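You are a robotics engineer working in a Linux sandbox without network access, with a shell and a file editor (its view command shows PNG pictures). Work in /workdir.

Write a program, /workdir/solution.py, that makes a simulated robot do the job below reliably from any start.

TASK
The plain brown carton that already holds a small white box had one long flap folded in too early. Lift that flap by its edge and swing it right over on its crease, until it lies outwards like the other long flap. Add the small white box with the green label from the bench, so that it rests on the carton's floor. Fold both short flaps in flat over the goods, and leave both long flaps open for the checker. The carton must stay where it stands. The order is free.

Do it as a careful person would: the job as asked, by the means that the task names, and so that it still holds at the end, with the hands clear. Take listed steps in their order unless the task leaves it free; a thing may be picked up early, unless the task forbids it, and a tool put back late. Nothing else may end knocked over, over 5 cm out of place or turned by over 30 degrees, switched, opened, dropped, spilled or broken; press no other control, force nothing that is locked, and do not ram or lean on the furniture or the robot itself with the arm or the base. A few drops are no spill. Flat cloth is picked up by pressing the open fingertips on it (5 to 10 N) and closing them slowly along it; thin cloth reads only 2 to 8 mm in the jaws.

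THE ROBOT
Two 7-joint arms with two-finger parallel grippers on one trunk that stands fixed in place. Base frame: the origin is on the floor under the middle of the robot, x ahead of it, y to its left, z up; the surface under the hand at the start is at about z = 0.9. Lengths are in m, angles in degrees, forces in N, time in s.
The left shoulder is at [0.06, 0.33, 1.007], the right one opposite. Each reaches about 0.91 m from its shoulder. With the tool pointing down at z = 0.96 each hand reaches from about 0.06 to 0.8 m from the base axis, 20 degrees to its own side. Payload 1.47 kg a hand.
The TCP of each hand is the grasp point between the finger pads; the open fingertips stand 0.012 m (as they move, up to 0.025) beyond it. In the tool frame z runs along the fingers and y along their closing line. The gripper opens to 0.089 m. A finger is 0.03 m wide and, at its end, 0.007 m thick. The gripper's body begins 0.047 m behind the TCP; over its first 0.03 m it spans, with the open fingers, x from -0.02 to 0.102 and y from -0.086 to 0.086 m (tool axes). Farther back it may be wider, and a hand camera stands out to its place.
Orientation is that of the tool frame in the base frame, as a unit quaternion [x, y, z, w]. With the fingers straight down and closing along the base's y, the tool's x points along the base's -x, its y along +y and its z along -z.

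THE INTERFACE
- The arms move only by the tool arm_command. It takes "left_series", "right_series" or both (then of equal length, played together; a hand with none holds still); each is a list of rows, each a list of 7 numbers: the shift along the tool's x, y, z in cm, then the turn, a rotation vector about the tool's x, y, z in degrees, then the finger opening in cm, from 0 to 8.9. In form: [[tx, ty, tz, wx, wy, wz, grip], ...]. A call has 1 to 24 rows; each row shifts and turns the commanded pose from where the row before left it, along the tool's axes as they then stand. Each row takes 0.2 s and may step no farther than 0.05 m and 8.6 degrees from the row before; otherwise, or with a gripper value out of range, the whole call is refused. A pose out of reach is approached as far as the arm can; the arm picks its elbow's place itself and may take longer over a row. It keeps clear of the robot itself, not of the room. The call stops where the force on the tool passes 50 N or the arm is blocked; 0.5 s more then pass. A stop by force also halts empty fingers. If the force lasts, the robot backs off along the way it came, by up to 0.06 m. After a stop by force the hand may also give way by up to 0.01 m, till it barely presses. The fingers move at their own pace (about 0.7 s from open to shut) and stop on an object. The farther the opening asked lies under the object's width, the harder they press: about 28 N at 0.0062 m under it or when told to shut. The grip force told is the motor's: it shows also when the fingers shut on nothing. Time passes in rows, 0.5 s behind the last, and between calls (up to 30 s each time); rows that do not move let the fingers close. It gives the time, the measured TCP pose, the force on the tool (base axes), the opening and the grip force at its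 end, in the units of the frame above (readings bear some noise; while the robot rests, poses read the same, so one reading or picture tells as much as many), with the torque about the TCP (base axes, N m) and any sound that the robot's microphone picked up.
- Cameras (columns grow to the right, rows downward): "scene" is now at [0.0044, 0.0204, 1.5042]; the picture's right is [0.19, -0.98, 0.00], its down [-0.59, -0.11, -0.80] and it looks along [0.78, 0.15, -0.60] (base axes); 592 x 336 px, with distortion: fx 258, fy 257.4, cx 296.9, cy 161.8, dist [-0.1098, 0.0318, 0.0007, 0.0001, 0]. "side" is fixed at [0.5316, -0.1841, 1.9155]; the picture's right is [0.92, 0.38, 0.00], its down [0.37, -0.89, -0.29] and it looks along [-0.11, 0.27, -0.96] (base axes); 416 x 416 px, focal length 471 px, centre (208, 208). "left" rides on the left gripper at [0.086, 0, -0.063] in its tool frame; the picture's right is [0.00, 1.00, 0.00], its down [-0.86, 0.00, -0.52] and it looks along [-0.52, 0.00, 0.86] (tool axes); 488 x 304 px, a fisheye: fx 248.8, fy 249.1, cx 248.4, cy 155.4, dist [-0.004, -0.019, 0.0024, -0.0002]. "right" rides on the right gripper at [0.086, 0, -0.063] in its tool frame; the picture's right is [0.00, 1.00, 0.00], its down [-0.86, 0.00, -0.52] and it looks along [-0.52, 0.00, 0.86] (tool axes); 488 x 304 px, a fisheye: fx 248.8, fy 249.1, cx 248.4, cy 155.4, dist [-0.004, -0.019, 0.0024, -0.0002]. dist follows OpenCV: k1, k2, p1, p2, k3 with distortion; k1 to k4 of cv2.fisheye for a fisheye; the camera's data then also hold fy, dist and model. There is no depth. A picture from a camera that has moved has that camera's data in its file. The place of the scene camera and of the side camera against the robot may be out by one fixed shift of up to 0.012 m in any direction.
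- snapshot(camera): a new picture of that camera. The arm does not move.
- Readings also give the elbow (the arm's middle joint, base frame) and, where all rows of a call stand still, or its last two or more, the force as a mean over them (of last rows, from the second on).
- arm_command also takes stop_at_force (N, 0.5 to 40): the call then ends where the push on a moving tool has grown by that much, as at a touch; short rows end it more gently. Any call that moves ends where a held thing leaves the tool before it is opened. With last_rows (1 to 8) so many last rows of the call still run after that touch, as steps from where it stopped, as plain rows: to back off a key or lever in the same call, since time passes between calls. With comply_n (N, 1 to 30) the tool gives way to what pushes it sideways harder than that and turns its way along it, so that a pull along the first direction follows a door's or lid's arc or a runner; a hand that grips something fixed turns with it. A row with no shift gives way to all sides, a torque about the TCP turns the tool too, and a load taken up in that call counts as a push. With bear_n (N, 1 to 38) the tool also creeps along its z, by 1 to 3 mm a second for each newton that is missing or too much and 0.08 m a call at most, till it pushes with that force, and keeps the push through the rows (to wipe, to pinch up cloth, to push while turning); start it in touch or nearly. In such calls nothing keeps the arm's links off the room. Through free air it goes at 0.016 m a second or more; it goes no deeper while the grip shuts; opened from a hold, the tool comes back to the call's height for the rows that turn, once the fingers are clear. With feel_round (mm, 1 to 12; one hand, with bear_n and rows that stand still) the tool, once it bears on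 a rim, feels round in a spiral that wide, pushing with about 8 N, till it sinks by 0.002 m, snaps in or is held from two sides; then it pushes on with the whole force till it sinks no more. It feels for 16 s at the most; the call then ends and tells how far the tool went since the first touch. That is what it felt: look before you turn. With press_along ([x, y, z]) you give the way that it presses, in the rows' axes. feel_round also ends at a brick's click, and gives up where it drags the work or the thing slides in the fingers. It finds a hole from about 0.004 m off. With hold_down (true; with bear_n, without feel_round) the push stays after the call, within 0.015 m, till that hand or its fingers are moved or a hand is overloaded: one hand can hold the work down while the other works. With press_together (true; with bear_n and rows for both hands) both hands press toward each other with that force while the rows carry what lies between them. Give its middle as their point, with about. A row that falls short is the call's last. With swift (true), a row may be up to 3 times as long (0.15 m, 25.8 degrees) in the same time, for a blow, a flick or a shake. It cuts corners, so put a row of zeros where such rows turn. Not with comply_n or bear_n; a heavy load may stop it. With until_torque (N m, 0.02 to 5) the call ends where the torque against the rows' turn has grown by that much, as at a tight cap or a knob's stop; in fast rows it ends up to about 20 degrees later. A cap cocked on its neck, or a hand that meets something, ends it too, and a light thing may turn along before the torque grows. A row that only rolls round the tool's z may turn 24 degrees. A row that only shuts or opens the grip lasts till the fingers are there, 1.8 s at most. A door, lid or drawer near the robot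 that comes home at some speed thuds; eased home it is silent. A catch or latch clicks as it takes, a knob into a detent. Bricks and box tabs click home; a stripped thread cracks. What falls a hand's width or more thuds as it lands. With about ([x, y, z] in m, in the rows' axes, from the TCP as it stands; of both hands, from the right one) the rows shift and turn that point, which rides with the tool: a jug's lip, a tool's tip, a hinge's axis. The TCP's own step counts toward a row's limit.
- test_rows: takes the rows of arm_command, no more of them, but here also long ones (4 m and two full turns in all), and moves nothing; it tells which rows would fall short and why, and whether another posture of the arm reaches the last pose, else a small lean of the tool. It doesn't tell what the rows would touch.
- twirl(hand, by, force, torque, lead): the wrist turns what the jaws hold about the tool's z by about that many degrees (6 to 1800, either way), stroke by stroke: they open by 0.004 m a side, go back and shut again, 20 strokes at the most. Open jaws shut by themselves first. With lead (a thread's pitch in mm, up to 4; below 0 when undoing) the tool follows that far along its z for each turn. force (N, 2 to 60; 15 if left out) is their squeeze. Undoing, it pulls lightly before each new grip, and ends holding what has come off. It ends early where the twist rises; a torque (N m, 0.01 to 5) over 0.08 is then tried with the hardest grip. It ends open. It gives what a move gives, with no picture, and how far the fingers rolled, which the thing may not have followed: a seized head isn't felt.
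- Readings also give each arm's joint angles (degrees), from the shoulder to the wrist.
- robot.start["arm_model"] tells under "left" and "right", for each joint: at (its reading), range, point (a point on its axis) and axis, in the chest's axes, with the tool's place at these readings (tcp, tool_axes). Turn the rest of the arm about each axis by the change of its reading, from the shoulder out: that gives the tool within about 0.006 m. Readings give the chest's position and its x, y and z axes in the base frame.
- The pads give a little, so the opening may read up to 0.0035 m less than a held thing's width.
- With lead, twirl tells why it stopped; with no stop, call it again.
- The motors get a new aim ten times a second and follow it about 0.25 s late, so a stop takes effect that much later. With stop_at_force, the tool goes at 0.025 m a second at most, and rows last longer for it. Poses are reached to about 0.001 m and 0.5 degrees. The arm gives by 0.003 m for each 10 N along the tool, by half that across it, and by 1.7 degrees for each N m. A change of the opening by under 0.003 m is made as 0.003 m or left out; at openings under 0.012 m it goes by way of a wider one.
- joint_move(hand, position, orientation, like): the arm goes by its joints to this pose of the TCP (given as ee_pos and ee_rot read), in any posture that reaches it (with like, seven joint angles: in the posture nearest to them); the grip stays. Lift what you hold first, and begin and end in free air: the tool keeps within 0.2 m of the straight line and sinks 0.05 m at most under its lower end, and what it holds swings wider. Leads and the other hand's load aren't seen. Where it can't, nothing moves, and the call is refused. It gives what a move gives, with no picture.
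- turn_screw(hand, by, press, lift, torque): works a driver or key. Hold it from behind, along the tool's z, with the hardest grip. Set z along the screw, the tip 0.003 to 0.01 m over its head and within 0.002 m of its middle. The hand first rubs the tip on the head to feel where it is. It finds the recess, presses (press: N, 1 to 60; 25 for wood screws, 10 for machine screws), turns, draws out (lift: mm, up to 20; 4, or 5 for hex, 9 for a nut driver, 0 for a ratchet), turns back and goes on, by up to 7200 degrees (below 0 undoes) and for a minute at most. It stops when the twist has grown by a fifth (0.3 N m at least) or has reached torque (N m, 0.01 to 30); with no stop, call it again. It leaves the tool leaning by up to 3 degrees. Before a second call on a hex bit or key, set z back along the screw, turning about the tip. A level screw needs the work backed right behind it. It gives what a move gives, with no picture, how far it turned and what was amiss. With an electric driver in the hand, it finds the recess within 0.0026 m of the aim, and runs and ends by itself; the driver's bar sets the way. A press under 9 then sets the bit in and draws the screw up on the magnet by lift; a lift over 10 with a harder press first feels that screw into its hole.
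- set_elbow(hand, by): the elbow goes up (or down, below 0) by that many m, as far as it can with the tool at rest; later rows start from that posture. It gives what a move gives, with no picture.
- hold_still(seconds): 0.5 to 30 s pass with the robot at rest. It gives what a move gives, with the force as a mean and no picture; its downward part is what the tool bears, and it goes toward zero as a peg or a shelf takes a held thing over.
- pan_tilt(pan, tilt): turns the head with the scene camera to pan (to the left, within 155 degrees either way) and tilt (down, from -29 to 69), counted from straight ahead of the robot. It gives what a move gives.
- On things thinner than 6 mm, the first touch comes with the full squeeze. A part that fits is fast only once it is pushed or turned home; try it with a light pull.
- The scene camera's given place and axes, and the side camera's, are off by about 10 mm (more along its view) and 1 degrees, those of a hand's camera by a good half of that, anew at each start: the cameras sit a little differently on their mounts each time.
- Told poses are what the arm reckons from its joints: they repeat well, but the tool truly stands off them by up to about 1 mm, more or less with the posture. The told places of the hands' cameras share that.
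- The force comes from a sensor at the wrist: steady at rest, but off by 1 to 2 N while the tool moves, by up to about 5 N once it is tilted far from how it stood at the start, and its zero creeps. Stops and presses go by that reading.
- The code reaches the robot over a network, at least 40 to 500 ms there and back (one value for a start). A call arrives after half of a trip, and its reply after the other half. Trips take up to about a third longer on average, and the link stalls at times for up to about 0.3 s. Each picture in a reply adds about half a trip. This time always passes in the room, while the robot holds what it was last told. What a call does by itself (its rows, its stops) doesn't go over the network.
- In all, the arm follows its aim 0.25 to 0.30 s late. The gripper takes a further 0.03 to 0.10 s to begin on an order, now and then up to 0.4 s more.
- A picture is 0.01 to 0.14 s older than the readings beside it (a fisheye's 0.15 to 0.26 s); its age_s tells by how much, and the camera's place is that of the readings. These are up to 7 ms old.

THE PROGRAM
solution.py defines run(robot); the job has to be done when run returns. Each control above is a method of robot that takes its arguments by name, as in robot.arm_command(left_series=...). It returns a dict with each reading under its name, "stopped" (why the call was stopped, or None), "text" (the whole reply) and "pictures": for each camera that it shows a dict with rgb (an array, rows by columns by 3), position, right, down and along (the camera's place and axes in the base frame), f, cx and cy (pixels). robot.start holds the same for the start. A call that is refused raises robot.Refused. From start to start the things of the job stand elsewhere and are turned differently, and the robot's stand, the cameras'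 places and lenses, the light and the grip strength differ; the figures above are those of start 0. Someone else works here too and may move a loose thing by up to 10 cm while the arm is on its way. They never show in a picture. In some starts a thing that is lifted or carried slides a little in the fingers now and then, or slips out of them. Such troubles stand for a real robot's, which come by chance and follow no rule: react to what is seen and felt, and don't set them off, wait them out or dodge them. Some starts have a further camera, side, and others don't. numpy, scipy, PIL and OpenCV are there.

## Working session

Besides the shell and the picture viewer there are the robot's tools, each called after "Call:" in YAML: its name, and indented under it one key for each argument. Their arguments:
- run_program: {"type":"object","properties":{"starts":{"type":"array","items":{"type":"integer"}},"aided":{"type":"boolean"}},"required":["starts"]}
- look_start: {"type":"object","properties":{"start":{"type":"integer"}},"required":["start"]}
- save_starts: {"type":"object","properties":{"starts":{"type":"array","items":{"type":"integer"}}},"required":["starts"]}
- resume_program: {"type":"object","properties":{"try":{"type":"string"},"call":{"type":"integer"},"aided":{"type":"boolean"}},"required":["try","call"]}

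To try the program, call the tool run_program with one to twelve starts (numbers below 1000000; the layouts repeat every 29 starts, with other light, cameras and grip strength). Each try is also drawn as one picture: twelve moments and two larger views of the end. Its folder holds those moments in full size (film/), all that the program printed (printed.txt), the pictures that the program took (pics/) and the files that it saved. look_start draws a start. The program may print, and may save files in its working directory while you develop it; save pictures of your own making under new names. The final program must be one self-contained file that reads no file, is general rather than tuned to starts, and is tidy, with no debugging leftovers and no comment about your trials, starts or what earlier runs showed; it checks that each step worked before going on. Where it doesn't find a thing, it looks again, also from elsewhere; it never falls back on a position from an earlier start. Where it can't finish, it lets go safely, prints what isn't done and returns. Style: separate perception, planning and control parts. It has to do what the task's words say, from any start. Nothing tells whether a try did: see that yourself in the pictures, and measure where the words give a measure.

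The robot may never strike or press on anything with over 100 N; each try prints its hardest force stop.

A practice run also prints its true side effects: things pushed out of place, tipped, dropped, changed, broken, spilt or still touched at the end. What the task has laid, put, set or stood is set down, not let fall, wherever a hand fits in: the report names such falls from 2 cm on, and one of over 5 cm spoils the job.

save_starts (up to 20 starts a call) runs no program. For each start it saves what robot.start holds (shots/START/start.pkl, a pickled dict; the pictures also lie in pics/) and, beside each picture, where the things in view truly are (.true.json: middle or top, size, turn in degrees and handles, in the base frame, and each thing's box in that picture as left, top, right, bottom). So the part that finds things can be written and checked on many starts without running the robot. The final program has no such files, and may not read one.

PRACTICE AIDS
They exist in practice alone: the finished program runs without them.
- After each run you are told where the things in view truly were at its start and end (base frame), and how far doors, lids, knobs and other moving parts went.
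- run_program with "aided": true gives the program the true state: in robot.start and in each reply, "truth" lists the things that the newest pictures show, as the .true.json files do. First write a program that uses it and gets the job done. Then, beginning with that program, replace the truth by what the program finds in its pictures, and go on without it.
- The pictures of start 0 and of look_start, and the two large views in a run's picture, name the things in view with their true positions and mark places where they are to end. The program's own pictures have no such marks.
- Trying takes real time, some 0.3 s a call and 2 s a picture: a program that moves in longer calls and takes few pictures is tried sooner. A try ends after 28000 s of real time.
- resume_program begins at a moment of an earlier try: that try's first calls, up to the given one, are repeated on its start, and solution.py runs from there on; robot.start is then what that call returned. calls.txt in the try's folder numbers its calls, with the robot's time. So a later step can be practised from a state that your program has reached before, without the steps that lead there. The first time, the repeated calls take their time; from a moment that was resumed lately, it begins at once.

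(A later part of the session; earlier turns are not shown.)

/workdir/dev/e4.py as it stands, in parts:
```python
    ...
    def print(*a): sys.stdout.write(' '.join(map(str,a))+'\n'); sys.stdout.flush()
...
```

```bash
cd /workdir; cat src/d_plan.py
```

```text
# ----------------------------------------------------------------------------- planning

ARM_LENGTH = 0.64                           # from the shoulder to the wrist, a little short of stretched
LEAST_GAP = 0.003
BITE = 0.02                                 # how far the fingertips reach past a flap's edge
STAND_OFFS = (0.12, 0.05, 0.0)              # where the hand stops to look on its way down to the box
ROOM = 0.03                                 # kept round the carried box, in case it slides
LEG = 0.11                                  # how far it is carried between two looks at it
LIFT = 0.011                                # how far the box is lifted to see whether it is held
RELAY_COST = 12.0


@dataclass
class Surroundings:
    blocks: list
    bench: Bench = None

    def gap(self, points):
        """The least distance from anything, for each set of points (any shape by n by 3)."""
        gaps = points[..., 2] - BENCH_Z
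        for thing in self.blocks + [self.bench] * (self.bench is not None):
            gaps = np.minimum(gaps, thing.distance(points))
        return gaps.min(-1)


def tightness(gap, wanted):
    """The cost of passing something by less than the wanted gap."""
    return np.where(gap < LEAST_GAP, 1e6, 10 * np.maximum(0, 1 - gap / wanted) ** 2)


def nearest_first(place):
    return sorted(SHOULDERS, key=lambda side: norm(place - SHOULDERS[side]))


def bearing(side, place):
    return heading(place - SHOULDERS[side])


def twist(side, tool):
    """The hand's turn against its arm, from 0 to 360. The wrist can't pass from the one to the other."""
    return (heading(-tool.axes[:, 0]) - bearing(side, tool.place)) % 360


def within_length(side, tool):
    x, y, z = tool.to_local(SHOULDERS[side]) - WRIST
    return np.hypot(np.hypot(x, y) - 0.076, z) < ARM_LENGTH


def in_reach(side, *tools):
    return all(within_length(side, tool) and 20 <= twist(side, tool) <= 340 for tool in tools)


def survey_pose(side):
    """From here the hand's camera overlooks its half of the bench, and the arm hides little from the head."""
    sign = np.sign(SHOULDERS[side][1])
    return Pose(np.array([0.38, sign * 0.27, 1.27]), tool_axes(sign * 15, 15))


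def rest_pose(side):
    """Out of the other arm's way."""
    sign = np.sign(SHOULDERS[side][1])
    return Pose(np.array([0.3, sign * 0.46, 1.27]), tool_axes(sign * 90, 0))


def viewpoints(side, target, height):
    """Two poses side by side, from which the hand's camera looks down on target."""
    yaw = bearing(side, target) + 180
    poses = []
    for sideways in (-0.06, 0.06):
        tool = Pose(np.array([*target[:2], BENCH_Z + height]), tool_axes(yaw, 30))
        tool = tool.shifted(tool.axes @ (-0.086, sideways, 0.063))
        while not within_length(side, tool):
            tool = tool.shifted(turn("z", yaw) @ (0.01, 0, 0))
        poses.append(tool)
    return poses


def glide(side, start, end, via=()):
    """Poses on straight lines from start to end; the hand turns the way round that the wrist can follow."""
    corners = np.array([start.place, *via, end.place])
    gone = np.concatenate([[0], np.cumsum(norm(np.diff(corners, axis=0)) + 1e-6)])
    yaws = [bearing(side, tool.place) + twist(side, tool) for tool in (start, end)]
    tilts = Slerp([0, 1], Rotation.from_matrix([turn("z", -yaw) @ tool.axes for yaw, tool in zip(yaws, (start, end))]))
    shares = np.linspace(0, 1, 2 + int(max(gone[-1] / 0.025, abs(yaws[1] - yaws[0]) / 7)))
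    return [Pose(np.array([np.interp(share * gone[-1], gone, column) for column in corners.T]),
                 turn("z", np.interp(share, (0, 1), yaws)) @ tilts(share).as_matrix()) for share in shares]


def plan_heights(side, line, shape, surroundings, room):
    """Raises and lowers the poses of line so that shape (points in the tool frame) passes everything.

    The path keeps room where it can, and otherwise stays low. Gives its cost and its poses.
    """
    first, last = line[0].place[2], line[-1].place[2]
    heights = np.union1d(np.arange(BENCH_Z + 0.03, 1.32, 0.012), [first, last])
    order = np.arange(len(heights))
    totals, entries = np.where(heights == first, 0.0, np.inf), []
    for tool in line:
        lifts = (heights - tool.place[2])[:, None] * UP
        tolls = 0.1 + (heights - BENCH_Z) + tightness(surroundings.gap(tool.to_base(shape) + lifts[:, None]), room)
        tolls += [0 if within_length(side, tool.shifted(lift)) else 1e6 for lift in lifts]
        tolls[totals == 0] = 0.1
        climbed = np.cumsum(tolls)
        options = totals + np.abs(climbed[:, None] - climbed) + tolls[np.minimum(order[:, None], order)]
        entries.append(options.argmin(1))
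        totals = options.min(1)
    level = np.searchsorted(heights, last)
    cost, path = totals[level], []
    for tool, entry in zip(line[::-1], entries[::-1]):
        path += [tool.shifted((heights[k] - tool.place[2]) * UP) for k in dict.fromkeys((level, entry[level]))]
        level = entry[level]
    return cost, path[::-1]


def plan_travel(side, start, end, opening, surroundings):
    """The empty hand's way from start to end."""
    line, shape = glide(side, start, end), hand_points(opening)
    gaps = surroundings.gap(np.array([tool.to_base(shape) for tool in line]))
    if gaps.min() >= min(0.03, gaps[0], gaps[-1]) and all(within_length(side, tool) for tool in line[1:]):
        return line
    return plan_heights(side, line, shape, surroundings, 0.04)[1]


@dataclass
class Stroke:
    """A push on a flap with the shut fingers."""
    side: str
    entry: Pose
    swing: list
    end: Pose


def plan_stroke(carton, name, target, others):
    """The fingertips come in behind the flap's edge and swing it to the target angle. None if no hand can."""
    now, flat = carton.angles[name], carton.flap_frame(name, 0)
    way = np.sign(target - now)

    def touch(axes, along, angle):
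        """The flap's edge rests on the fingers' side or, once it leans away from them, their tips on its face."""
        frame = carton.flap_frame(name, angle)
        push = way * frame.axes[:, 2] @ axes
        point = frame.to_base((FLAP_LENGTH, along, -way * CARD / 2))
        point += BITE * (axes[:, 2] if push[2] < 0 else -frame.axes[:, 0])
        corner = np.clip(4 * push[:2], -1, 1) * (0.015, 0.007)
        return Pose(point - axes @ (*corner, fingertip_reach(0.0)), axes)

    # The fingers' narrow sides come first: their backs have a step that catches the flap's edge.
    for spin, roll, along, lean, side in product((0, 180, 90, -90), (0, 35, -35), (0, 0.05, -0.05), (40, 20, 0, 60),
                                                 nearest_first(flat.place)):
        axes = tool_axes(heading(way * flat.axes[:, 0]), lean, roll) @ turn("z", spin)
        if way * carton.flap_frame(name, now).axes[:, 2] @ axes[:, 2] < -0.7:
            continue
        swing = [touch(axes, along, angle) for angle in np.arange(now - 12 * way, target - 12 * way, 6 * way)]
        stroke = Stroke(side, swing[0].backed(0.05), swing + [touch(axes, along, target - 10 * way)],
                        touch(axes, along, target))
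        poses = [stroke.entry, *stroke.swing, stroke.end]
        hand = np.array([tool.to_base(hand_points(0.0)) for tool in poses])
        if (in_reach(side, *poses) and others.gap(hand).min() > 0.008
                and carton.flap(name).distance(hand[:2]).min() > 0.005):
            return stroke
    return None


@dataclass(eq=False)
class Grip:
    held: Block                             # the box in the tool frame
    width: float                            # the opening at which the fingers meet it
    opening: float                          # the opening on the way down
    cost: float
    square: bool                            # whether the pads lie flat on the box's sides

    @property
    def pads(self):
        return np.array([0, 0, fingertip_reach(self.width) - 0.01])

    @property
    def firm(self):
        return self.held.distance(self.pads) < -0.003

    def tool_at(self, box):
        return box.carry(self.held.relative(Pose(np.zeros(3), np.eye(3))))

    def differs_from(self, other):
        return norm(self.held.place - other.held.place) > 0.003 or self.held.angle_to(other.held) > 3


@lru_cache
def grips(half):
    """Ways to take a box across its y, the plainest first: upright, in the middle and deep."""
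    options = []
    for lean, roll, slide, depth, spare in product((0, -12, 12, -24, 24, -36, 36), (0, -12, 12, -24, 24),
                                                   (0, -0.012, 0.012, -0.024, 0.024), (0.026, 0.018, 0.01),
                                                   (0.024, 0.013)):
        axes = tool_axes(0, lean, roll)
        upper = 1 if axes[2, 1] > 0 else -1
        width = (2 * half[1] + depth * abs(axes[2, 1])) / np.cos(np.radians(roll))
        tips = (slide, upper * half[1], half[2]) + axes @ (0, -upper * width / 2, depth)
        held = Pose(tips, axes).backed(fingertip_reach(width)).relative(Block(np.zeros(3), np.eye(3), np.array(half)))
        cost = abs(lean) / 12 + abs(roll) / 6 + abs(slide) / 0.008 + (0.026 - depth) / 0.004 + (0.024 - spare) / 0.008
        options.append(Grip(held, width, round(min(WIDEST, width + spare), 3), cost, roll == 0 and depth > 0.015))
    return sorted(options, key=lambda grip: grip.cost)


def release_opening(width):
    return round(min(WIDEST, width + 0.007), 3)


class Packing:
    """Where on the carton's floor the box can be set down."""

    def __init__(self, carton, surroundings, half):
        self.carton, self.surroundings, self.known = carton, surroundings, {}
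        floor = carton.pose.to_base(grid((-0.006, 0.007), (-0.09, 0.09), 0.003, CARD).reshape(-1, 3))
        self.spots = []
        for yaw in np.arange(0, 360, 7.5):
            box = standing_box(0, 0, 0, carton.yaw + yaw, 2 * np.array(half))
            waist = replace(box, half=box.half * (1, 1, 1e-3)).surface(0.012)
            gaps = surroundings.gap(floor[:, None] + waist)
            if gaps.max() > 0.005:
                self.spots.append((box, floor[gaps > 0.005], gaps[gaps > 0.005]))

    def best(self, side, grip):
        """The cost of setting the box down with this grip, and the box as it then stands."""
        best = (np.inf, None)
        for box, places, box_gaps in self.spots:
            tool = grip.tool_at(box)
            able = np.array([in_reach(side, tool.shifted(place + (RIM + ROOM) * UP)) for place in places])
            if able.any():
                hand = tool.to_base(hand_points(release_opening(grip.width)))
                gaps = self.surroundings.gap(places[able, None] + hand[hand[:, 2] < 0.2])
                costs = tightness(gaps, 0.009) + tightness(box_gaps[able], 0.012)
                if costs.min() < min(best[0], 1e6):
                    best = (costs.min(), box.shifted(places[able][costs.argmin()]))
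        return best

    def cost(self, side, grip):
        key = (side, *grip.held.place)
            self.known[key] = self.best(side, grip)[0] if grip.square else np.inf

    def easiest(self, options):
        """The cost, side and grip with which the box goes in best, if it can be taken as wished."""
        best = (np.inf, None, None)
        for grip, side in product(options, SHOULDERS):
            if grip.cost < best[0] and grip.cost + self.cost(side, grip) < best[0]:
                best = (grip.cost + self.cost(side, grip), side, grip)
        return best


@dataclass
class Move:
    side: str
    grip: Grip
    box: Block                              # turned by half a turn if the grip is meant that way round
    relay: Block = None                     # where on the bench it goes, if it can't go straight into the carton


def both_ways(box):
    return box, box.turned(turn("z", 180))


def can_take(side, grip, box):
    return in_reach(side, grip.tool_at(box), grip.tool_at(box).backed(STAND_OFFS[0]))


def laden_points(grip):
    return np.vstack([hand_points(round(grip.width, 3)), grip.held.surface(0.012)])


def way_out(start, shape, surroundings):
    """The nearest pose level with start from which shape (points in the tool frame) is free to rise."""
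    def cost(shift):
        steps = np.vstack([np.outer((0.3, 0.6), shift), shift + np.outer(np.arange(0, 0.16, 0.02), UP)])
        return norm(shift) / 0.02 + tightness(surroundings.gap(start.to_base(shape) + steps[:, None]), 0.01).sum()

    shifts = [turn("z", yaw) @ (length, 0, 0) for length in (0.015, 0.035, 0.06, 0.09) for yaw in range(0, 360, 45)]
    return start if cost(np.zeros(3)) < 10 else start.shifted(min([np.zeros(3)] + shifts, key=cost))


def plan_carry(side, grip, start, spot, carton, surroundings):
    """The laden hand's way to above spot: straight, or over the near long flap. None if there is none."""
    end = grip.tool_at(spot).shifted((RIM * carton.contains(spot.place) + ROOM) * UP)
    shape, free, routes = laden_points(grip), start, [()]
    if norm((end.place - start.place)[:2]) > 0.03:
        free = way_out(start, shape, surroundings)
    if carton.contains(spot.place) != carton.contains(start.place):
        inner = spot.place if carton.contains(spot.place) else start.place
        routes.append([carton.pose.to_base((-0.2, carton.pose.to_local(inner)[1], 0.1))])
    lines = [glide(side, start, free)[:-1] + glide(side, free, end, via) for via in routes]
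    cost, path = min((plan_heights(side, line, shape, surroundings, ROOM) for line in lines), key=lambda plan: plan[0])
    return path if cost < 1e6 else None


def legs_of(path):
    """The path cut into about equal parts."""
    gone = np.cumsum([norm(after.place - before.place) + 0.002 * before.angle_to(after)
                      for before, after in zip(path, path[1:])]) + 1e-6
    numbers = np.ceil(gone / gone[-1] * np.ceil(gone[-1] / LEG))
    return [[pose for pose, its in zip(path[1:], numbers) if its == number] for number in np.unique(numbers)]


def bench_spots(box, surroundings):
    """The box as it would stand at roomy places on the bench, the nearest first."""
    bench = surroundings.bench
    places = bench.floor[::4, ::4][bench.inland[::4, ::4] > 0.08]
    roomy = [thing.distance(places[:, None] + np.outer((0.03, 0.07, 0.11, 0.15), UP)).min(1) > 0.11
             for thing in surroundings.blocks + [bench]]
    spots = [standing_box(*place, heading(box.axes[:, 0]), 2 * box.half) for place in places[np.all(roomy, axis=0)]]
    return sorted(spots, key=lambda spot: norm(spot.place - box.place))


def first_reached(side, grip, start, spots, carton, surroundings):
    """One of the first spots at which the box can be set down with this grip, and the way there; else None."""
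    hand = hand_points(release_opening(grip.width))
    fitting = (spot for spot in spots if can_take(side, grip, spot)
               and surroundings.gap(grip.tool_at(spot).to_base(hand)) > LEAST_GAP)
    for spot in islice(fitting, 0, 9, 4):
        path = plan_carry(side, grip, start, spot, carton, surroundings)
        if path:
            return spot, path
    return None


def plan_move(box, packing, surroundings, spurned):
    """The best way to take the box, into the carton or else to a better place on the bench.

    spurned lists poses of the hand from which it didn't work. None if there is no way.
    """
    options = grips(tuple(box.half))
    least, last_side, last_grip = packing.easiest(options)
    if last_grip is None:
        return None
    best, best_cost, spots = None, 1e3, None
    for grip, (turned, way), side in product(options, enumerate(both_ways(box)), nearest_first(box.place)):
        if grip.cost >= best_cost:
            break
        tool = grip.tool_at(way)
        if not can_take(side, grip, way):
            continue
        hand = np.array([tool.backed(by).to_base(hand_points(grip.opening)) for by in (0, 0.02, 0.04, 0.07, 0.11)])
        cost = grip.cost + tightness(surroundings.gap(hand).min(), 0.015) + abs(twist(side, tool) - 180) / 180
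        cost += 8 * sum(norm(tool.place - bad.place) < 0.012 and tool.angle_to(bad) < 20 for bad in spurned)
        if cost >= best_cost:
            continue
        lifted = tool.shifted(LIFT * UP)
        if (cost + packing.cost(side, grip) < min(best_cost, cost + least + RELAY_COST)
                and plan_carry(side, grip, lifted, packing.best(side, grip)[1], packing.carton, surroundings)):
            best, best_cost = Move(side, grip, way), cost + packing.cost(side, grip)
        elif cost + least + RELAY_COST < best_cost:
            spots = spots or [spot for spot in bench_spots(box, surroundings)
                              if any(can_take(last_side, last_grip, way) for way in both_ways(spot))]
            relay = first_reached(side, grip, lifted, (both_ways(spot)[turned] for spot in spots),
                                  packing.carton, surroundings)
            if relay:
                best, best_cost = Move(side, grip, way, relay[0]), cost + least + RELAY_COST
    return best
```

```bash
cd /workdir; cat src/e_control.py src/f_job.py; cat dev/wrap.py
```

```text
# ----------------------------------------------------------------------------- control

class Rig:
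    """The robot's arms, head and cameras."""

    def __init__(self, robot):
        self.robot, self.readings = robot, robot.start
        self.openings = {side: min(WIDEST, self.width(side)) for side in SHOULDERS}
        self.mounts = {name: np.zeros(6) for name in MOUNT_SPREAD}

    def tool(self, side):
        return Pose(np.array(self.readings[side + "_ee_pos"]),
                    Rotation.from_quat(self.readings[side + "_ee_rot"]).as_matrix())

    def width(self, side):
        return self.readings[side + "_width"]

    def command(self, side, moves, **options):
        rows = [[float(value) for value in (*move, 100 * self.openings[side])] for move in moves]
        self.readings = self.robot.arm_command(**{side + "_series": rows}, **options)

    def follow(self, side, path, step=0.035, **options):
        """Moves the hand through the poses of path, and tells whether it got to the last one unhindered."""
        poses = [self.tool(side)]
        for goal in path:
            start = poses[-1]
            spin = Rotation.from_matrix(start.axes.T @ goal.axes).as_rotvec()
            count = int(max(norm(goal.place - start.place) / step, start.angle_to(goal) / 7.5)) + 1
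            poses += [start.shifted(share * (goal.place - start.place)).turned(Rotation.from_rotvec(share * spin).as_matrix())
                      for share in np.arange(1, count + 1) / count]
        for first in range(1, len(poses), 24):
            part = [self.tool(side)] + poses[first:first + 24]
            steps = [before.relative(after) for before, after in zip(part, part[1:])]
            self.command(side, [(*100 * step.place, *Rotation.from_matrix(step.axes).as_rotvec(degrees=True))
                                for step in steps], **options)
            tool = self.tool(side)
            if self.readings["stopped"] or norm(tool.place - part[-1].place) > 0.008 or tool.angle_to(part[-1]) > 4:
                return False
        return True

    def feel(self, side, goal, step=0.004):
        """Moves slowly to goal and stops at a touch; tells whether it got there untouched."""
        return self.follow(side, [goal], step, stop_at_force=4.5)

    def set_opening(self, side, opening):
        if abs(opening - self.openings[side]) > 0.001:
            self.openings[side] = opening
            self.command(side, [np.zeros(6)])

    def unwind(self, side):
        """Turns the hand away from the nearer end of its last joint's range."""
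        model = self.robot.start["arm_model"][side]
        way = -np.sign(model["at"][6] * np.dot(model["axis"][6], model["tool_axes"][2]))
        self.command(side, [(0, 0, 0, 0, 0, 8 * way)] * 3)

    def aim_head(self, pan, tilt):
        self.readings = self.robot.pan_tilt(pan=pan, tilt=tilt)

    def hiding_blocks(self, camera):
        """The parts of the robot that may stand in a camera's way."""
        blocks = []
        for side, shoulder in SHOULDERS.items():
            tool = self.tool(side)
            if side == camera:
                blocks += [tool.carry(block).grown(0.004) for block in finger_blocks(self.width(side))]
            else:
                joints = [shoulder, np.array(self.readings[side + "_elbow"]), tool.to_base(WRIST), tool.place]
                blocks += [Block.beam(start, end, 0.06, 0.06) for start, end in zip(joints, joints[1:])]
        return blocks

    def look(self, *cameras):
        self.readings = self.robot.hold_still(seconds=0.5)
        return [View(camera, self.robot.snapshot(camera=camera)["pictures"][camera], self.mounts,
                     self.hiding_blocks(camera)) for camera in cameras]


# ----------------------------------------------------------------------------- the job

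HEAD_AIMS = ((8, 45), (35, 50), (-25, 50))
FLAP_SETS = (dict(front=180, back=20, left=125, right=125), dict(front=20, back=180, left=125, right=125))


class Setback(Exception):
    """A step that didn't work."""


class Job:
    def __init__(self, robot):
        self.rig = Rig(robot)
        self.carton = self.goods = self.box = self.bench = None
        self.views = []                     # those that show the carton as it now stands
        self.holder = None                  # the side that has the box in its fingers
        self.spurned = []

    # Moving about and looking

    def fixed_blocks(self):
        return (self.carton.blocks() if self.carton else []) + [self.goods] * (self.goods is not None)

    def surroundings(self):
        return Surroundings(self.fixed_blocks(), self.bench)

    def travel(self, side, goal):
        """Takes the empty hand to goal."""
        around = Surroundings(self.fixed_blocks() + [self.box] * (self.box is not None), self.bench)
        tool = self.rig.tool(side)
        if norm(tool.place - goal.place) > 0.002 or tool.angle_to(goal) > 1:
            if not self.rig.follow(side, plan_travel(side, tool, goal, self.rig.openings[side], around)[1:]):
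                raise Setback(f"the {side} hand was held up on its way")

    def make_room_for(self, side):
        other = "left" if side == "right" else "right"
        self.travel(other, rest_pose(other))

    def park(self):
        """Both hands go up and to their own sides, the one that is farther over first."""
        for side in sorted(SHOULDERS, key=lambda side: self.rig.tool(side).place[1] * SHOULDERS[side][1]):
            self.travel(side, survey_pose(side))

    def survey(self, aim=HEAD_AIMS[0]):
        self.park()
        self.rig.aim_head(*aim)
        return self.rig.look("scene", "left", "right")

    def look_down_on(self, target, height, side=None):
        side = side or nearest_first(target)[0]
        self.make_room_for(side)
        views = []
        for pose in viewpoints(side, target, height):
            self.travel(side, pose)
            views += self.rig.look(side)
        return views

    # The carton

    def find_carton(self):
        """Finds the carton, and from it how the cameras sit on their mounts."""
        for side in SHOULDERS:
            self.rig.unwind(side)
        for aim in HEAD_AIMS:
            views = self.survey(aim)
            support, carton = find_carton(views, FLAP_SETS)
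            if support < POSSIBLE:
                continue
            for side in nearest_first(carton.place)[::-1]:
                views += self.look_down_on(carton.place, 0.42, side)
            carton = fit_carton(carton, views, WIDE_SEARCH, calibrate=True)
            if carton_support(views, carton) > LIKELY:
                self.carton, self.views, self.bench = carton, views, Bench(views, carton)
                return
        raise Setback("the carton wasn't found")

    def check_carton(self):
        """Looks at the carton anew, from above and from the sides."""
        views = self.look_down_on(self.carton.place, 0.42) + self.survey()
        carton = fit_carton(read_flaps(self.carton, views), views, NEAR_SEARCH)
        if carton_support(views, carton) < SURE:
            shifted = fit_carton(read_flaps(fit_carton(self.carton, views, WIDE_SEARCH), views), views, NEAR_SEARCH)
            carton = max(carton, shifted, key=lambda fitted: carton_support(views, fitted))
        if carton_support(views, carton) < LIKELY:
            raise Setback("the carton doesn't look as it should")
        self.carton, self.views = carton, views

    def swing(self, name, target):
        """Swings one flap on its crease, with the shut fingers behind its edge."""
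        others = [self.carton.flap(other) for other in FLAPS if other != name] + self.carton.walls()
        things = [block for block in (self.goods, self.box) if block is not None]
        stroke = plan_stroke(self.carton, name, target, Surroundings(others + things, self.bench))
        if stroke is None:
            raise Setback(f"no hand gets at the {name} flap")
        side = stroke.side
        self.make_room_for(side)
        self.rig.set_opening(side, 0.0)
        self.travel(side, stroke.entry)
        if self.rig.feel(side, stroke.swing[0]) and self.rig.follow(side, stroke.swing[1:], 0.01):
            self.rig.feel(side, stroke.end, 0.0015)
            self.carton = replace(self.carton, angles={**self.carton.angles, name: target})
        self.rig.follow(side, [self.rig.tool(side).backed(0.04)], 0.015)

    def set_flaps(self, names, angle, tolerance):
        """Swings those of the flaps that don't lie at angle, until pictures show that they do."""
        for attempt in range(4):
            wrong = [name for name in names if abs(self.carton.angles[name] - angle) > tolerance]
            if not wrong:
                return
            if attempt < 3:
                for name in wrong:
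                    self.swing(name, angle)
                self.check_carton()
        raise Setback(f"the {' and '.join(wrong)} flap won't lie as it should")

    def open_long_flaps(self):
        self.set_flaps(LONG_FLAPS, 180.5, 4.5)

    def fold_short_flaps(self):
        self.set_flaps(SHORT_FLAPS, 1.5, 4)

    def find_goods(self):
        floor = self.carton.pose.to_base(grid((-0.05, 0.05), (-0.09, 0.09), 0.008, CARD).reshape(-1, 3))
        views = self.views
        for side in nearest_first(self.carton.place):
            found = find_boxes(views, floor, [GOODS_SIZE], self.carton.blocks())
            if found and found[0][0] > LIKELY:
                self.goods = found[0][1]
                return
            views = self.look_down_on(self.carton.place, 0.34, side)
        raise Setback("the box that the carton should hold wasn't found")

    # The box

    def resting_places(self, middle, radius):
        """Where a box may stand: on the bench, on the carton's floor or on the goods."""
        places = grid(middle[0] + np.array([-radius, radius]), middle[1] + np.array([-radius, radius]),
                      0.008, BENCH_Z).reshape(-1, 3)
        places[self.carton.contains(places), 2] += CARD
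        places[self.goods.distance(places + 0.01 * UP) < 0, 2] += 2 * self.goods.half[2]
        return places

    def inspect(self, place):
        """Looks closely round a place. If the box shows there, notes it and what stands round it."""
        views = self.look_down_on(place, 0.33)
        screens = self.fixed_blocks()
        found = find_boxes(views, self.resting_places(place, 0.15), BOX_STANCES, screens)
        if found and found[0][0] < SURE:
            tilted = max((track_box(box, views, screens, LOOSE) for _, box in found[:3]), key=lambda pair: pair[0])
            found = [tilted] if tilted[0] > found[0][0] + 0.1 else found
        if not found or found[0][0] < LIKELY:
            return False
        self.box = restanced(found[0][1])
        self.bench = Bench(self.views + views, self.carton, self.box)
        return True

    def seek_box(self):
        """Looks where the box was last seen, then all over the bench, then from elsewhere."""
        if self.box is not None and self.inspect(self.box.place):
            return
        for aim in HEAD_AIMS:
            views = self.views if self.box is None and aim == HEAD_AIMS[0] else self.survey(aim)
            places = grid((0.15, 0.75), (-0.6, 0.7), 0.01, BENCH_Z).reshape(-1, 3)
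            found = find_boxes(views, places[~self.carton.contains(places)], BOX_STANCES, self.fixed_blocks())
            if any(self.inspect(box.place) for box in distinct([pair for pair in found if pair[0] > POSSIBLE], 3, 0.1)):
                return
        if not any(self.inspect(np.array([x, y, BENCH_Z])) for x, y in product((0.35, 0.55), (0.4, 0.15, -0.1, -0.35))):
            raise Setback("the box to add wasn't found")

    def box_is_packed(self):
        lowest = np.sort(self.box.corners()[:, 2])[:4]
        return self.carton.contains(self.box.corners()).all() and np.all(lowest < BENCH_Z + CARD + 0.006)

    def take_box(self, move):
        """Goes down to the box in stages, making sure at each that it is still there, and grips it."""
        side, grip, box = move.side, move.grip, move.box
        self.make_room_for(side)
        self.rig.set_opening(side, grip.opening)
        self.travel(side, grip.tool_at(box).backed(STAND_OFFS[0]))
        for stand_off in STAND_OFFS:
            goal = grip.tool_at(box).backed(stand_off)
            untouched = stand_off == STAND_OFFS[0] or self.rig.feel(side, goal)
            support, seen = track_box(box, self.rig.look(side), self.fixed_blocks(), STANDING)
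            moved = support < LIKELY or norm(seen.place - box.place) > 0.008 or seen.angle_to(box) > 6
            if moved or not untouched:
                self.rig.follow(side, [goal.backed(STAND_OFFS[0] - stand_off)], 0.015)
                raise Setback("the box was moved" if moved else "the hand met something beside the box")
            box = seen
        self.holder = side
        self.rig.set_opening(side, 2 * box.half[1] - 0.012)
        self.rig.follow(side, [self.rig.tool(side).shifted(LIFT * UP)], 0.006)
        return replace(grip, held=goal.relative(box))

    def check_hold(self, grip):
        """The grip as it is now: the box may have slid in the fingers."""
        side = self.holder
        views, tool = self.rig.look(side), self.rig.tool(side)
        self.box = tool.carry(grip.held)
        if not 2 * self.box.half[1] - 0.006 < self.rig.width(side) < grip.width + 0.008:
            raise Setback("the box slipped out of the fingers")
        support, box = find_held(self.box, tool.to_base(grip.pads), views, self.fixed_blocks(),
                                 STEADY if grip.square else TWISTING)
        if support > LIKELY:
            self.box = box
        return replace(grip, held=tool.relative(self.box))

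    def plan_way(self, grip, packing, relay):
        """Where the held box goes, and the way there. One that sits badly goes back on the bench."""
        side, surroundings = self.holder, self.surroundings()
        tool = self.rig.tool(side)
        choices = [[relay]] if relay else []
        if not relay and (grip.firm or self.carton.contains(self.box.place)):
            choices.append(filter(None, [packing.best(side, grip)[1]]))
        for spots in choices + [bench_spots(self.box, surroundings)]:
            way = first_reached(side, grip, tool, spots, self.carton, surroundings)
            if way:
                return way
        raise Setback("there is no way for the box as it is held")

    def put_box(self, grip, packing, relay):
        """Carries the box, looking after each leg how it sits, and lowers it till it rests."""
        side, planned, lowered = self.holder, None, False
        for _ in range(30):
            grip = self.check_hold(grip)
            if lowered and self.rests_on(spot):
                return
            if lowered:
                self.rig.follow(side, [self.rig.tool(side).shifted(ROOM * UP)], 0.01)
            if lowered or planned is None or grip.differs_from(planned):
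                spot, path = self.plan_way(grip, packing, relay)
                planned, legs, lowered = grip, legs_of(path), False
                relay = None if self.carton.contains(spot.place) else spot
            if legs:
                planned = planned if self.rig.follow(side, legs.pop(0), 0.025) else None
            else:
                lowered = True
                if self.rig.feel(side, grip.tool_at(spot).shifted(0.012 * UP)):
                    self.rig.feel(side, grip.tool_at(spot).shifted(-0.008 * UP), 0.0015)
        raise Setback("the box can't be set down")

    def rests_on(self, spot):
        return self.box.corners()[:, 2].min() < spot.corners()[:, 2].min() + 0.006 and self.box.angle_to(spot) < 20

    def let_go(self):
        """Lowers a held box till it is borne, opens the fingers and lifts them clear."""
        side, self.holder = self.holder, None
        if side is None:
            return
        tool = self.rig.tool(side)
        drop = self.box.corners()[:, 2].min() - BENCH_Z
        if self.rig.width(side) > self.rig.openings[side] + 0.005 and drop > CARD + 0.006:
            self.rig.feel(side, tool.shifted(-(drop + 0.005) * UP), 0.002)
        self.rig.set_opening(side, release_opening(self.rig.width(side) + 0.001))
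        tool = self.rig.tool(side)
        out = np.cross(tool.axes[:, 1], np.cross(UP, tool.axes[:, 1]))
        self.rig.follow(side, [tool.shifted(0.05 * out)], 0.005, stop_at_force=8)

    def add_box(self):
        self.find_goods()
        for _ in range(10):
            self.seek_box()
            if self.box_is_packed():
                return
            packing = Packing(self.carton, self.surroundings(), self.box.half)
            move = plan_move(self.box, packing, self.surroundings(), self.spurned)
            if move is None:
                raise Setback("no hand gets at the box")
            try:
                self.put_box(self.take_box(move), packing, move.relay)
            except Setback as setback:
                print(f"Trying again: {setback}.")
                self.spurned.append(move.grip.tool_at(move.box))
            self.let_go()
        raise Setback("the box won't go in")


def run(robot):
    job = Job(robot)
    steps = [("finding the carton", job.find_carton), ("opening the long flap", job.open_long_flaps),
             ("adding the box", job.add_box), ("folding in the short flaps", job.fold_short_flaps)]
    try:
        while steps:
            steps[0][1]()
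            steps.pop(0)
        print("Done.")
    except (Setback, robot.Refused) as setback:
        print(f"Not done: {', '.join(name for name, _ in steps)} ({setback}).")
        job.let_go()
        job.park()


# ============ DEV WRAPPER ============
import pickle as _pk, time as _time, sys as _sys, traceback as _tb
_run = run
_OUT = None
def _say(*a):
    _OUT.write(' '.join(str(x) for x in a) + '\n'); _OUT.flush()
class _Rec:
    def __init__(s, robot):
        s._r = robot; s.start = robot.start; s.Refused = robot.Refused; s.log = [('start', None, robot.start)]; s.truth = {}; s.t = 0; s.note(robot.start)
    def note(s, rep):
        for t in rep.get('truth') or []: s.truth[t['name']] = t
        s.t = rep.get('t', s.t)
    def __getattr__(s, name):
        f = getattr(s._r, name)
        def call(**kw):
            rep = f(**kw); s.log.append((name, kw, rep)); s.note(rep)
            if name == 'arm_command':
                side = 'left' if 'left_series' in kw else 'right'
                snd = [l for l in rep['text'].split('\n') if 'sound' in l.lower() or 'heard' in l.lower()]
                if rep['stopped'] or snd: _say('      #%d STOP' % (len(s.log) - 1), side, (rep['stopped'] or '')[:70], rep[side + '_ee_pos'], rep[side + '_force'], rep[side + '_width'], snd)
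            return rep
        return call
def _d(x):
    if isinstance(x, Block):
        return 'Box(%s y%.0f tilt%.0f h%.0f)' % (x.place.round(4).tolist(), heading(x.axes[:, 0]), np.degrees(np.arccos(min(1, abs(x.axes[2, 2])))), x.half[2] * 2000)
    if isinstance(x, Pose): return 'P(%s y%.0f z%s)' % (x.place.round(3).tolist(), heading(-x.axes[:, 0]), x.axes[:, 2].round(2).tolist())
    if isinstance(x, Carton): return 'Carton(%s %.1f %s)' % (x.place[:2].round(4).tolist(), x.yaw, [round(float(v), 1) for v in x.angles.values()])
    if isinstance(x, Grip): return 'Grip(%s z%s o%.3f c%.1f)' % (x.held.place.round(4).tolist(), x.held.axes[2].round(2).tolist(), x.opening, x.cost)
    if isinstance(x, Move): return 'Move(%s %s %s relay=%s)' % (x.side, _d(x.grip), _d(x.grip.tool_at(x.box)), _d(x.relay))
    if isinstance(x, Stroke): return 'Stroke(%s %s)' % (x.side, _d(x.entry))
    if isinstance(x, (tuple, list)): return '[' + ', '.join(_d(v) for v in x[:3]) + ('..%d' % len(x) if len(x) > 3 else '') + ']'
    if isinstance(x, (float, np.floating)): return '%.3f' % x
    if isinstance(x, np.ndarray): return str(x.round(3).tolist())
    return str(x) if isinstance(x, (str, bool, int, type(None), np.bool_)) else type(x).__name__
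def _trace(rec):
    G = globals(); depth = [0]
    def wrap(owner, name, args=False, result=True):
        f = owner[name] if isinstance(owner, dict) else getattr(owner, name)
        def g(*a, **k):
            t = _time.process_time()
            if args: _say('  ' * depth[0] + '#%d t%.0f > %s' % (len(rec.log) - 1, rec.t, name), *[_d(x) for x in a[1:]])
            depth[0] += 1
            try: r = f(*a, **k)
            except Setback as e:
                _say('  ' * depth[0] + '!! %s: %s' % (name, e)); raise
            finally: depth[0] -= 1
            if result and not (name == 'follow' and r):
                extra = ''
                if name in ('track_box', 'find_boxes', 'find_held') and 'box of cable clips' in rec.truth:
                    t_ = rec.truth['box of cable clips']; extra = '  TRUE %s y%s tilt%s' % (t_['centre'], t_['yaw'], t_['tilt'])
                if name == 'follow': extra = _d(a[0].tool(a[1])) + ' wanted ' + _d(a[2][-1])
                _say('  ' * depth[0] + '#%d %s -> %s (%.1fs)%s' % (len(rec.log) - 1, name, _d(r), _time.process_time() - t, extra))
            return r
        if isinstance(owner, dict): owner[name] = g
        else: setattr(owner, name, g)
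    for n in ('find_carton', 'carton_support', 'find_boxes', 'track_box', 'find_held', 'plan_move', 'plan_stroke', 'read_flaps'): wrap(G, n)
    fc = G['fit_carton']
    def fc2(c, v, *a, **k):
        r = fc(c, v, *a, **k)
        if len(v) > 3: _say('  ' * depth[0] + 'fit_carton', _d(r))
        return r
    G['fit_carton'] = fc2
    for n in ('swing', 'inspect', 'take_box', 'put_box', 'let_go', 'check_carton', 'seek_box'): wrap(Job, n, True, False)
    wrap(Job, 'plan_way'); wrap(Rig, 'follow')
def run(robot, save=True):
    global _OUT
    _OUT = open('out.txt', 'w') if save else _sys.stdout
    rec = _Rec(robot); _trace(rec)
    try: _run(rec)
    except Exception:
        _say(_tb.format_exc()); raise
    finally:
        _say('end t', rec.t, 'calls', len(rec.log), 'cpu %.0f' % _time.process_time())
        if save: _pk.dump(rec.log, open('log.pkl', 'wb'))
```

```bash
cd /workdir; cat dev/ed.py dev/show.sh dev/t28.py dev/t24.py dev/data.py; ls runs | tail -30; ls dev
```

```text
def sub(path, old, new):
    s=open(path).read(); assert s.count(old)==1,(path,old,s.count(old)); open(path,'w').write(s.replace(old,new))
def between(path, a, b, new):
    s=open(path).read(); assert s.count(a)==1,(a,s.count(a)); i=s.index(a); j=s.index(b,i+1) if b else len(s); open(path,'w').write(s[:i]+new+s[j:])
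A,B,C,D,E,F=['/workdir/src/'+n for n in ('a_geometry.py','b_fit.py','c_find.py','d_plan.py','e_control.py','f_job.py')]
#!/bin/sh
# show.sh run [from-pattern] [lines]
sed -n "/${2:-plan_move}/,\$p" /workdir/runs/$1/out.txt | grep -v "plan_carry -> \[" | sed -e 's/ tilt0//g; s/ h50//g; s/(0\.[0-9]s)//; s/stopped in row/row/; s/the force on the tool changed by as muc/force/' | cut -c1-${W:-200} | head -${3:-60}
from data import *
def best_elbow(S,W,a=0.293,b=0.35):
    d=norm(W-S); u=(W-S)/d; p=(a*a-b*b+d*d)/(2*d); r=np.sqrt(max(0,a*a-p*p)); v=UP-u*u[2]; return S+p*u+r*v/norm(v)
for d in sorted(glob.glob('/workdir/runs/'+sys.argv[1])):
    run=d.split('/')[-1]; R=Replay(run); rows=[]
    for i,(name,kw,rep) in enumerate(R.log):
        if name not in('arm_command','set_elbow'): continue
        side=kw.get('hand') or ('left' if 'left_series' in kw else 'right'); t=tcp(rep,side); E=np.array(rep[side+'_elbow']); W=t.to_base(WRIST); S=SHOULDERS[side]
        W=W+0.076*(lambda v:v/norm(v))((S-W)-t.axes[:,2]*((S-W)@t.axes[:,2]))
        fore=E+np.linspace(0,1,15)[:,None]*(W-E)
        gap=min(b.distance(fore).min() for b in R.carton(max(i,23)).blocks())
        rows.append((i,side,E[2],best_elbow(S,W)[2]-E[2],gap,W[2]))
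    lo=min(rows,key=lambda r:r[2]); df=max(rows,key=lambda r:r[3]); g=min(rows,key=lambda r:r[4]); w=min(rows,key=lambda r:r[5])
    print(run,'lowest elbow #%d %s %.3f'%lo[:3],'| most under best #%d %s'%df[:2],'%.3f'%df[3],'| forearm-carton #%d %s'%g[:2],'%.3f'%g[4],'| wrist z %.3f'%w[5])
    if len(sys.argv)>2: print(' '.join('%d%s:%.2f/%.2f'%(r[0],r[1][0],r[2],r[3]) for r in rows))
from data import *
run=sys.argv[1]; a,b=int(sys.argv[2]),int(sys.argv[3]); R=Replay(run); R.calibrate(); ims=[]
for i in range(a,b+1):
    name,kw,rep=R.log[i]
    if name=='arm_command':
        side='left' if 'left_series' in kw else 'right'; t=tcp(rep,side)
        T=[t_ for t_ in rep.get('truth') or [] if 'clips' in t_['name']]
        print(i,'t',rep['t'],side,len(kw[side+'_series']),t.place,round(heading(-t.axes[:,0])),rep[side+'_force'],rep[side+'_width'],rep[side+'_grip_force'],(rep['stopped'] or '')[:50],[(x['centre'],x['yaw'],x['tilt']) for x in T],list(rep.get('pictures') or []),[l for l in rep['text'].split('\n') if 'heard' in l])
    if name=='snapshot' and len(ims)<6:
        v=R.view(i); ims.append(cv2.resize(v.picture['rgb'][...,::-1],(610,380)))
while len(ims)%3: ims.append(ims[0]*0)
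cv2.imwrite('v/a.png',np.vstack([np.hstack(ims[k:k+3]) for k in range(0,len(ims),3)]))
import sys,pickle,glob,time,os
sys.path+=['/workdir','/workdir/dev']
exec(''.join(open(f).read() for f in sorted(glob.glob('/workdir/src/*.py'))),globals())
from mont import mont
np.set_printoptions(precision=3,suppress=True,linewidth=200)
def logs(pat='runs/006_start*'):
    for d in sorted(glob.glob('/workdir/'+pat),key=lambda d:(d.split('start')[0],int(d.split('start')[1]))):
        if os.path.exists(d+'/log.pkl'): yield d.split('/')[-1],pickle.load(open(d+'/log.pkl','rb'))
def tcp(rep,h): return Pose(np.array(rep[h+'_ee_pos']),Rotation.from_quat(rep[h+'_ee_rot']).as_matrix())
def mkview(l,mounts,g=0.008):
    c=l['cam']; f=[]
    if c!='scene': f=[tcp(l['rep'],c).carry(b).grown(g) for b in finger_blocks(l['rep'][c+'_width'])]
    return View(c,l["pic"],mounts,f)
def zero(): return {n:np.zeros(6) for n in MOUNT_SPREAD}
def tcarton(l):
    T=l['truth']; o=T['order box']
    return Carton(np.array([*o['centre'][:2],0.9]),o['yaw']+90,{n:T['order box %s %s flap'%('long' if n in LONG_FLAPS else 'short',n)]['now'] for n in FLAPS})
def pick(L,tag,cam): return [l for l in L if l['tag']==tag and l['cam']==cam]
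def draw(view,outlines,k=2):
    im=cv2.resize(view.picture['rgb'][...,::-1],None,fx=k,fy=k,interpolation=cv2.INTER_CUBIC)
    for o in outlines:
        for p,s in zip(view.project(o.points),o.support()):
            cv2.circle(im,tuple(int(round(((v+0.5)*k-0.5)*16)) for v in p),20,(0,int(255*s),int(255*(1-s))),-1,cv2.LINE_AA,4)
    return im
import json
def shots(rng=range(40)):
    for s in rng:
        d=pickle.load(open(f'/workdir/shots/{s}/start.pkl','rb')); th={}
        for f in glob.glob(f'/workdir/shots/{s}/pics/*.true.json'):
            for t in json.load(open(f))['things']: th[t['name']]=t
        yield s,[dict(tag='start',cam=c,pic=d['pictures'][c],rep=d,truth=th) for c in('scene','left','right')]
def tbox(l,name='box of cable clips'):
    t=l['truth'][name]; return Block(np.array(t['centre']),turn('z',t['yaw']),np.array(t['size'])/2)

class Replay:
    """A log of the dev wrapper."""
    def __init__(s, run):
        s.log = pickle.load(open(f'/workdir/runs/{run}/log.pkl', 'rb')); s.mounts = zero()
        s.rig = Rig(type('R', (), dict(start=s.log[0][2]))()); s.rig.mounts = s.mounts
    def snaps(s, a=0, b=10**9): return [i for i, l in enumerate(s.log) if l[0] == 'snapshot' and a <= i <= b]
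    def readings(s, i):
        while 'left_ee_pos' not in s.log[i][2]: i -= 1
        return s.log[i][2]
    def tool(s, i, side): return tcp(s.readings(i), side)
    def view(s, i):
        cam = s.log[i][1]['camera']; s.rig.readings = s.readings(i)
        return View(cam, s.log[i][2]['pictures'][cam], s.mounts, s.rig.hiding_blocks(cam))
    def truth(s, i):
        T = {}
        for l in s.log[:i + 1]:
            for t in l[2].get('truth') or []: T[t['name']] = t
        return T
    def box(s, i, name='box of cable clips'): return tbox(dict(truth=s.truth(i)), name)
    def carton(s, i): return tcarton(dict(truth=s.truth(i)))
    def calibrate(s):
        ids = s.snaps(0, 24); views = [s.view(i) for i in ids]
        c = fit_carton(s.carton(ids[-1]), views, WIDE_SEARCH, calibrate=True); s.first = views
        return c
006_start15
006_start2
006_start22
006_start27
006_start3
006_start4
006_start5
006_start6
006_start7
006_start9
007_start0
008_start0
008_start10
008_start22
008_start4
008_start5
008_start9
009_start0
009_start1
009_start10
009_start2
009_start22
009_start3
010_start10
010_start11
010_start12
010_start6
010_start7
010_start8
011_start7
cal.pkl
cam.py
data.py
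e1.py
e2.py
e3.py
e4.py
ed.py
lib0.py
show.sh
showlog.py
t1.py
t10.py
t11.py
t12.py
t13.py
t14.py
t2.py
t20.py
t21.py
t22.py
t23.py
t24.py
t25.py
t26.py
t27.py
t28.py
t3.py
t4.py
t5.py
t6.py
t7.py
t8.py
t9.py
wrap.py
```

```bash
cd /workdir; timeout 300 python3 -u dev/t28.py '01[01]_*'; timeout 200 python3 -u dev/t28.py '010_start12' all | tail -1; timeout 200 python3 -u dev/t28.py '010_start7' all | tail -1; python3 - <<'E'
import pickle
d=pickle.load(open('/workdir/shots/0/start.pkl','rb'))
for s in ('left','right'): print(s,d['arm_model'][s]['range'], d['arm_model'][s]['at'])
print([k for k in d.keys()])
E
```

```text
010_start10 lowest elbow #102 left 1.186 | most under best #17 left 0.020 | forearm-carton #160 left 0.141 | wrist z 1.161
010_start11 lowest elbow #46 left 1.126 | most under best #24 left 0.045 | forearm-carton #88 left 0.139 | wrist z 1.162
010_start12 lowest elbow #48 left 1.076 | most under best #63 left 0.094 | forearm-carton #93 left 0.135 | wrist z 1.160
010_start6 lowest elbow #100 left 1.194 | most under best #18 left 0.026 | forearm-carton #100 left 0.110 | wrist z 1.157
010_start7 lowest elbow #229 right 0.999 | most under best #229 right 0.280 | forearm-carton #79 right 0.109 | wrist z 1.112
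010_start8 lowest elbow #47 left 1.119 | most under best #46 left 0.061 | forearm-carton #92 left 0.139 | wrist z 1.158
1l:1.30/-0.00 2r:1.27/0.01 3l:1.30/-0.01 4r:1.29/-0.00 5r:1.30/-0.01 11r:1.29/0.00 12l:1.29/-0.00 15l:1.29/-0.01 18l:1.23/0.06 19l:1.23/0.06 20r:1.29/0.00 23r:1.30/-0.00 26r:1.30/-0.00 27r:1.27/0.02 28r:1.29/0.01 29r:1.29/0.00 30r:1.28/0.00 31r:1.28/0.00 32r:1.29/-0.00 33r:1.28/0.01 36r:1.30/0.00 39r:1.30/-0.01 40l:1.24/0.05 46r:1.29/-0.00 47l:1.09/0.08 48l:1.08/0.06 51l:1.12/0.01 54l:1.17/0.07 57l:1.15/0.08 60l:1.14/0.09 63l:1.14/0.09 64l:1.14/0.09 67l:1.18/0.05 70l:1.22/0.03 73l:1.27/0.01 76l:1.30/-0.00 79l:1.30/-0.00 82l:1.30/-0.01 85l:1.28/-0.00 88l:1.21/-0.01 91l:1.23/-0.00 92l:1.23/0.00 93l:1.23/0.00 96l:1.23/0.00 97l:1.23/-0.00 98l:1.26/0.02 99l:1.25/0.04 100r:1.25/0.05 103r:1.27/0.02 106r:1.30/-0.00 107l:1.25/0.04 108l:1.29/0.01 109l:1.28/0.01 110l:1.26/0.01 111l:1.26/0.01 112l:1.27/0.01 113l:1.25/0.04 114r:1.29/-0.01 115r:1.30/-0.01 116r:1.30/-0.01 117r:1.30/-0.01 118r:1.30/-0.01 119l:1.25/0.04 120r:1.27/0.02 123r:1.29/0.01 126r:1.30/-0.01 127l:1.27/0.02
1l:1.25/-0.02 2r:1.30/-0.00 3l:1.30/-0.01 4r:1.30/-0.01 10r:1.28/0.01 11l:1.27/-0.01 14l:1.27/-0.01 17l:1.28/0.01 18l:1.27/0.02 19r:1.30/-0.00 22r:1.30/-0.00 25r:1.30/-0.00 26r:1.28/-0.00 27r:1.30/-0.00 28r:1.30/-0.00 29r:1.29/-0.00 30r:1.29/-0.00 31r:1.30/-0.00 32r:1.29/-0.00 35r:1.30/-0.00 38r:1.30/-0.01 39l:1.30/-0.00 45r:1.29/0.00 46l:1.27/-0.00 49l:1.27/-0.00 52l:1.26/0.03 53r:1.29/0.00 54r:1.30/-0.00 55r:1.20/-0.01 58r:1.22/0.00 61r:1.20/-0.01 62r:1.27/-0.00 63r:1.29/0.00 64l:1.27/-0.00 67l:1.27/-0.00 70l:1.26/0.03 71r:1.29/0.00 72r:1.30/0.00 73r:1.27/0.00 76r:1.24/0.01 79r:1.21/0.01 82r:1.21/0.01 83r:1.21/0.01 86r:1.21/0.01 87r:1.22/0.01 88r:1.29/0.00 89r:1.29/-0.00 90l:1.29/0.00 93l:1.30/-0.00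 96l:1.30/-0.00 97l:1.27/-0.00 100l:1.28/-0.00 103l:1.28/-0.00 106l:1.28/-0.00 107l:1.28/-0.00 110l:1.29/-0.00 113l:1.30/-0.00 116l:1.30/-0.00 117l:1.30/-0.00 120l:1.30/-0.00 121l:1.30/-0.00 122l:1.26/-0.00 125l:1.26/0.00 128l:1.27/0.02 129r:1.29/-0.00 130r:1.30/-0.00 131r:1.22/0.01 134r:1.22/0.02 137r:1.21/0.03 140r:1.21/0.03 141r:1.22/0.02 144r:1.25/0.02 147r:1.27/0.01 150r:1.29/0.00 153r:1.30/0.00 156r:1.28/0.02 159r:1.26/0.03 162r:1.28/0.02 165r:1.29/0.01 168r:1.28/0.01 171r:1.27/0.01 172r:1.27/0.01 173r:1.27/0.02 176r:1.27/0.02 177r:1.27/0.01 178r:1.29/0.01 179r:1.25/0.05 182r:1.21/0.08 185r:1.20/0.09 186l:1.27/0.02 187l:1.30/-0.01 188l:1.29/-0.01 189l:1.27/-0.00 190l:1.27/-0.00 191l:1.28/-0.00 192l:1.27/0.02 193l:1.27/0.03 194r:1.20/0.09 195r:1.03/0.25 196r:1.01/0.28 197r:1.04/0.25 198r:1.23/0.06 201r:1.19/0.10 204r:1.21/0.09 205l:1.30/-0.00 211l:1.27/0.03 212r:1.01/0.27 213r:1.00/0.28 214r:1.03/0.24 215r:1.22/0.08 218r:1.18/0.11 221r:1.20/0.09 222l:1.30/-0.00 228l:1.27/0.02 229r:1.00/0.28 230r:1.01/0.27 231r:1.04/0.24 232r:1.22/0.08 235r:1.18/0.12 238r:1.20/0.10 239l:1.30/-0.00
left [[-175.0, 175.0], [-116.0, 118.0], [-175.0, 175.0], [-3.0, 181.0], [-175.0, 175.0], [-95.0, 178.0], [-175.0, 175.0]] [48.58, -19.94, -5.37, 84.5, -1.97, 115.43, -137.32]
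right [[-175.0, 175.0], [-116.0, 118.0], [-175.0, 175.0], [-3.0, 181.0], [-175.0, 175.0], [-95.0, 178.0], [-175.0, 175.0]] [71.97, -30.42, -27.44, 97.05, -14.41, 109.94, -137.21]
['stopped', 'text', 't', 'left_ee_pos', 'left_ee_rot', 'left_force', 'left_ft_torque', 'left_width', 'left_grip_force', 'left_joint angles', 'left_elbow', 'right_ee_pos', 'right_ee_rot', 'right_force', 'right_ft_torque', 'right_width', 'right_grip_force', 'right_joint angles', 'right_elbow', 'chest position', 'chest axes', 'head pan, tilt', 'pictures', 'arm_model']Traceback (most recent call last):
  File "/workdir/dev/t28.py", line 5, in <module>
    run=d.split('/')[-1]; R=Replay(run); rows=[]
                            ~~~~~~^^^^^
  File "/workdir/dev/data.py", line 38, in __init__
    s.log = pickle.load(open(f'/workdir/runs/{run}/log.pkl', 'rb')); s.mounts = zero()
                        ~~~~^^^^^^^^^^^^^^^^^^^^^^^^^^^^^^^^^^^^^^
FileNotFoundError: [Errno 2] No such file or directory: '/workdir/runs/011_start7/log.pkl'
```

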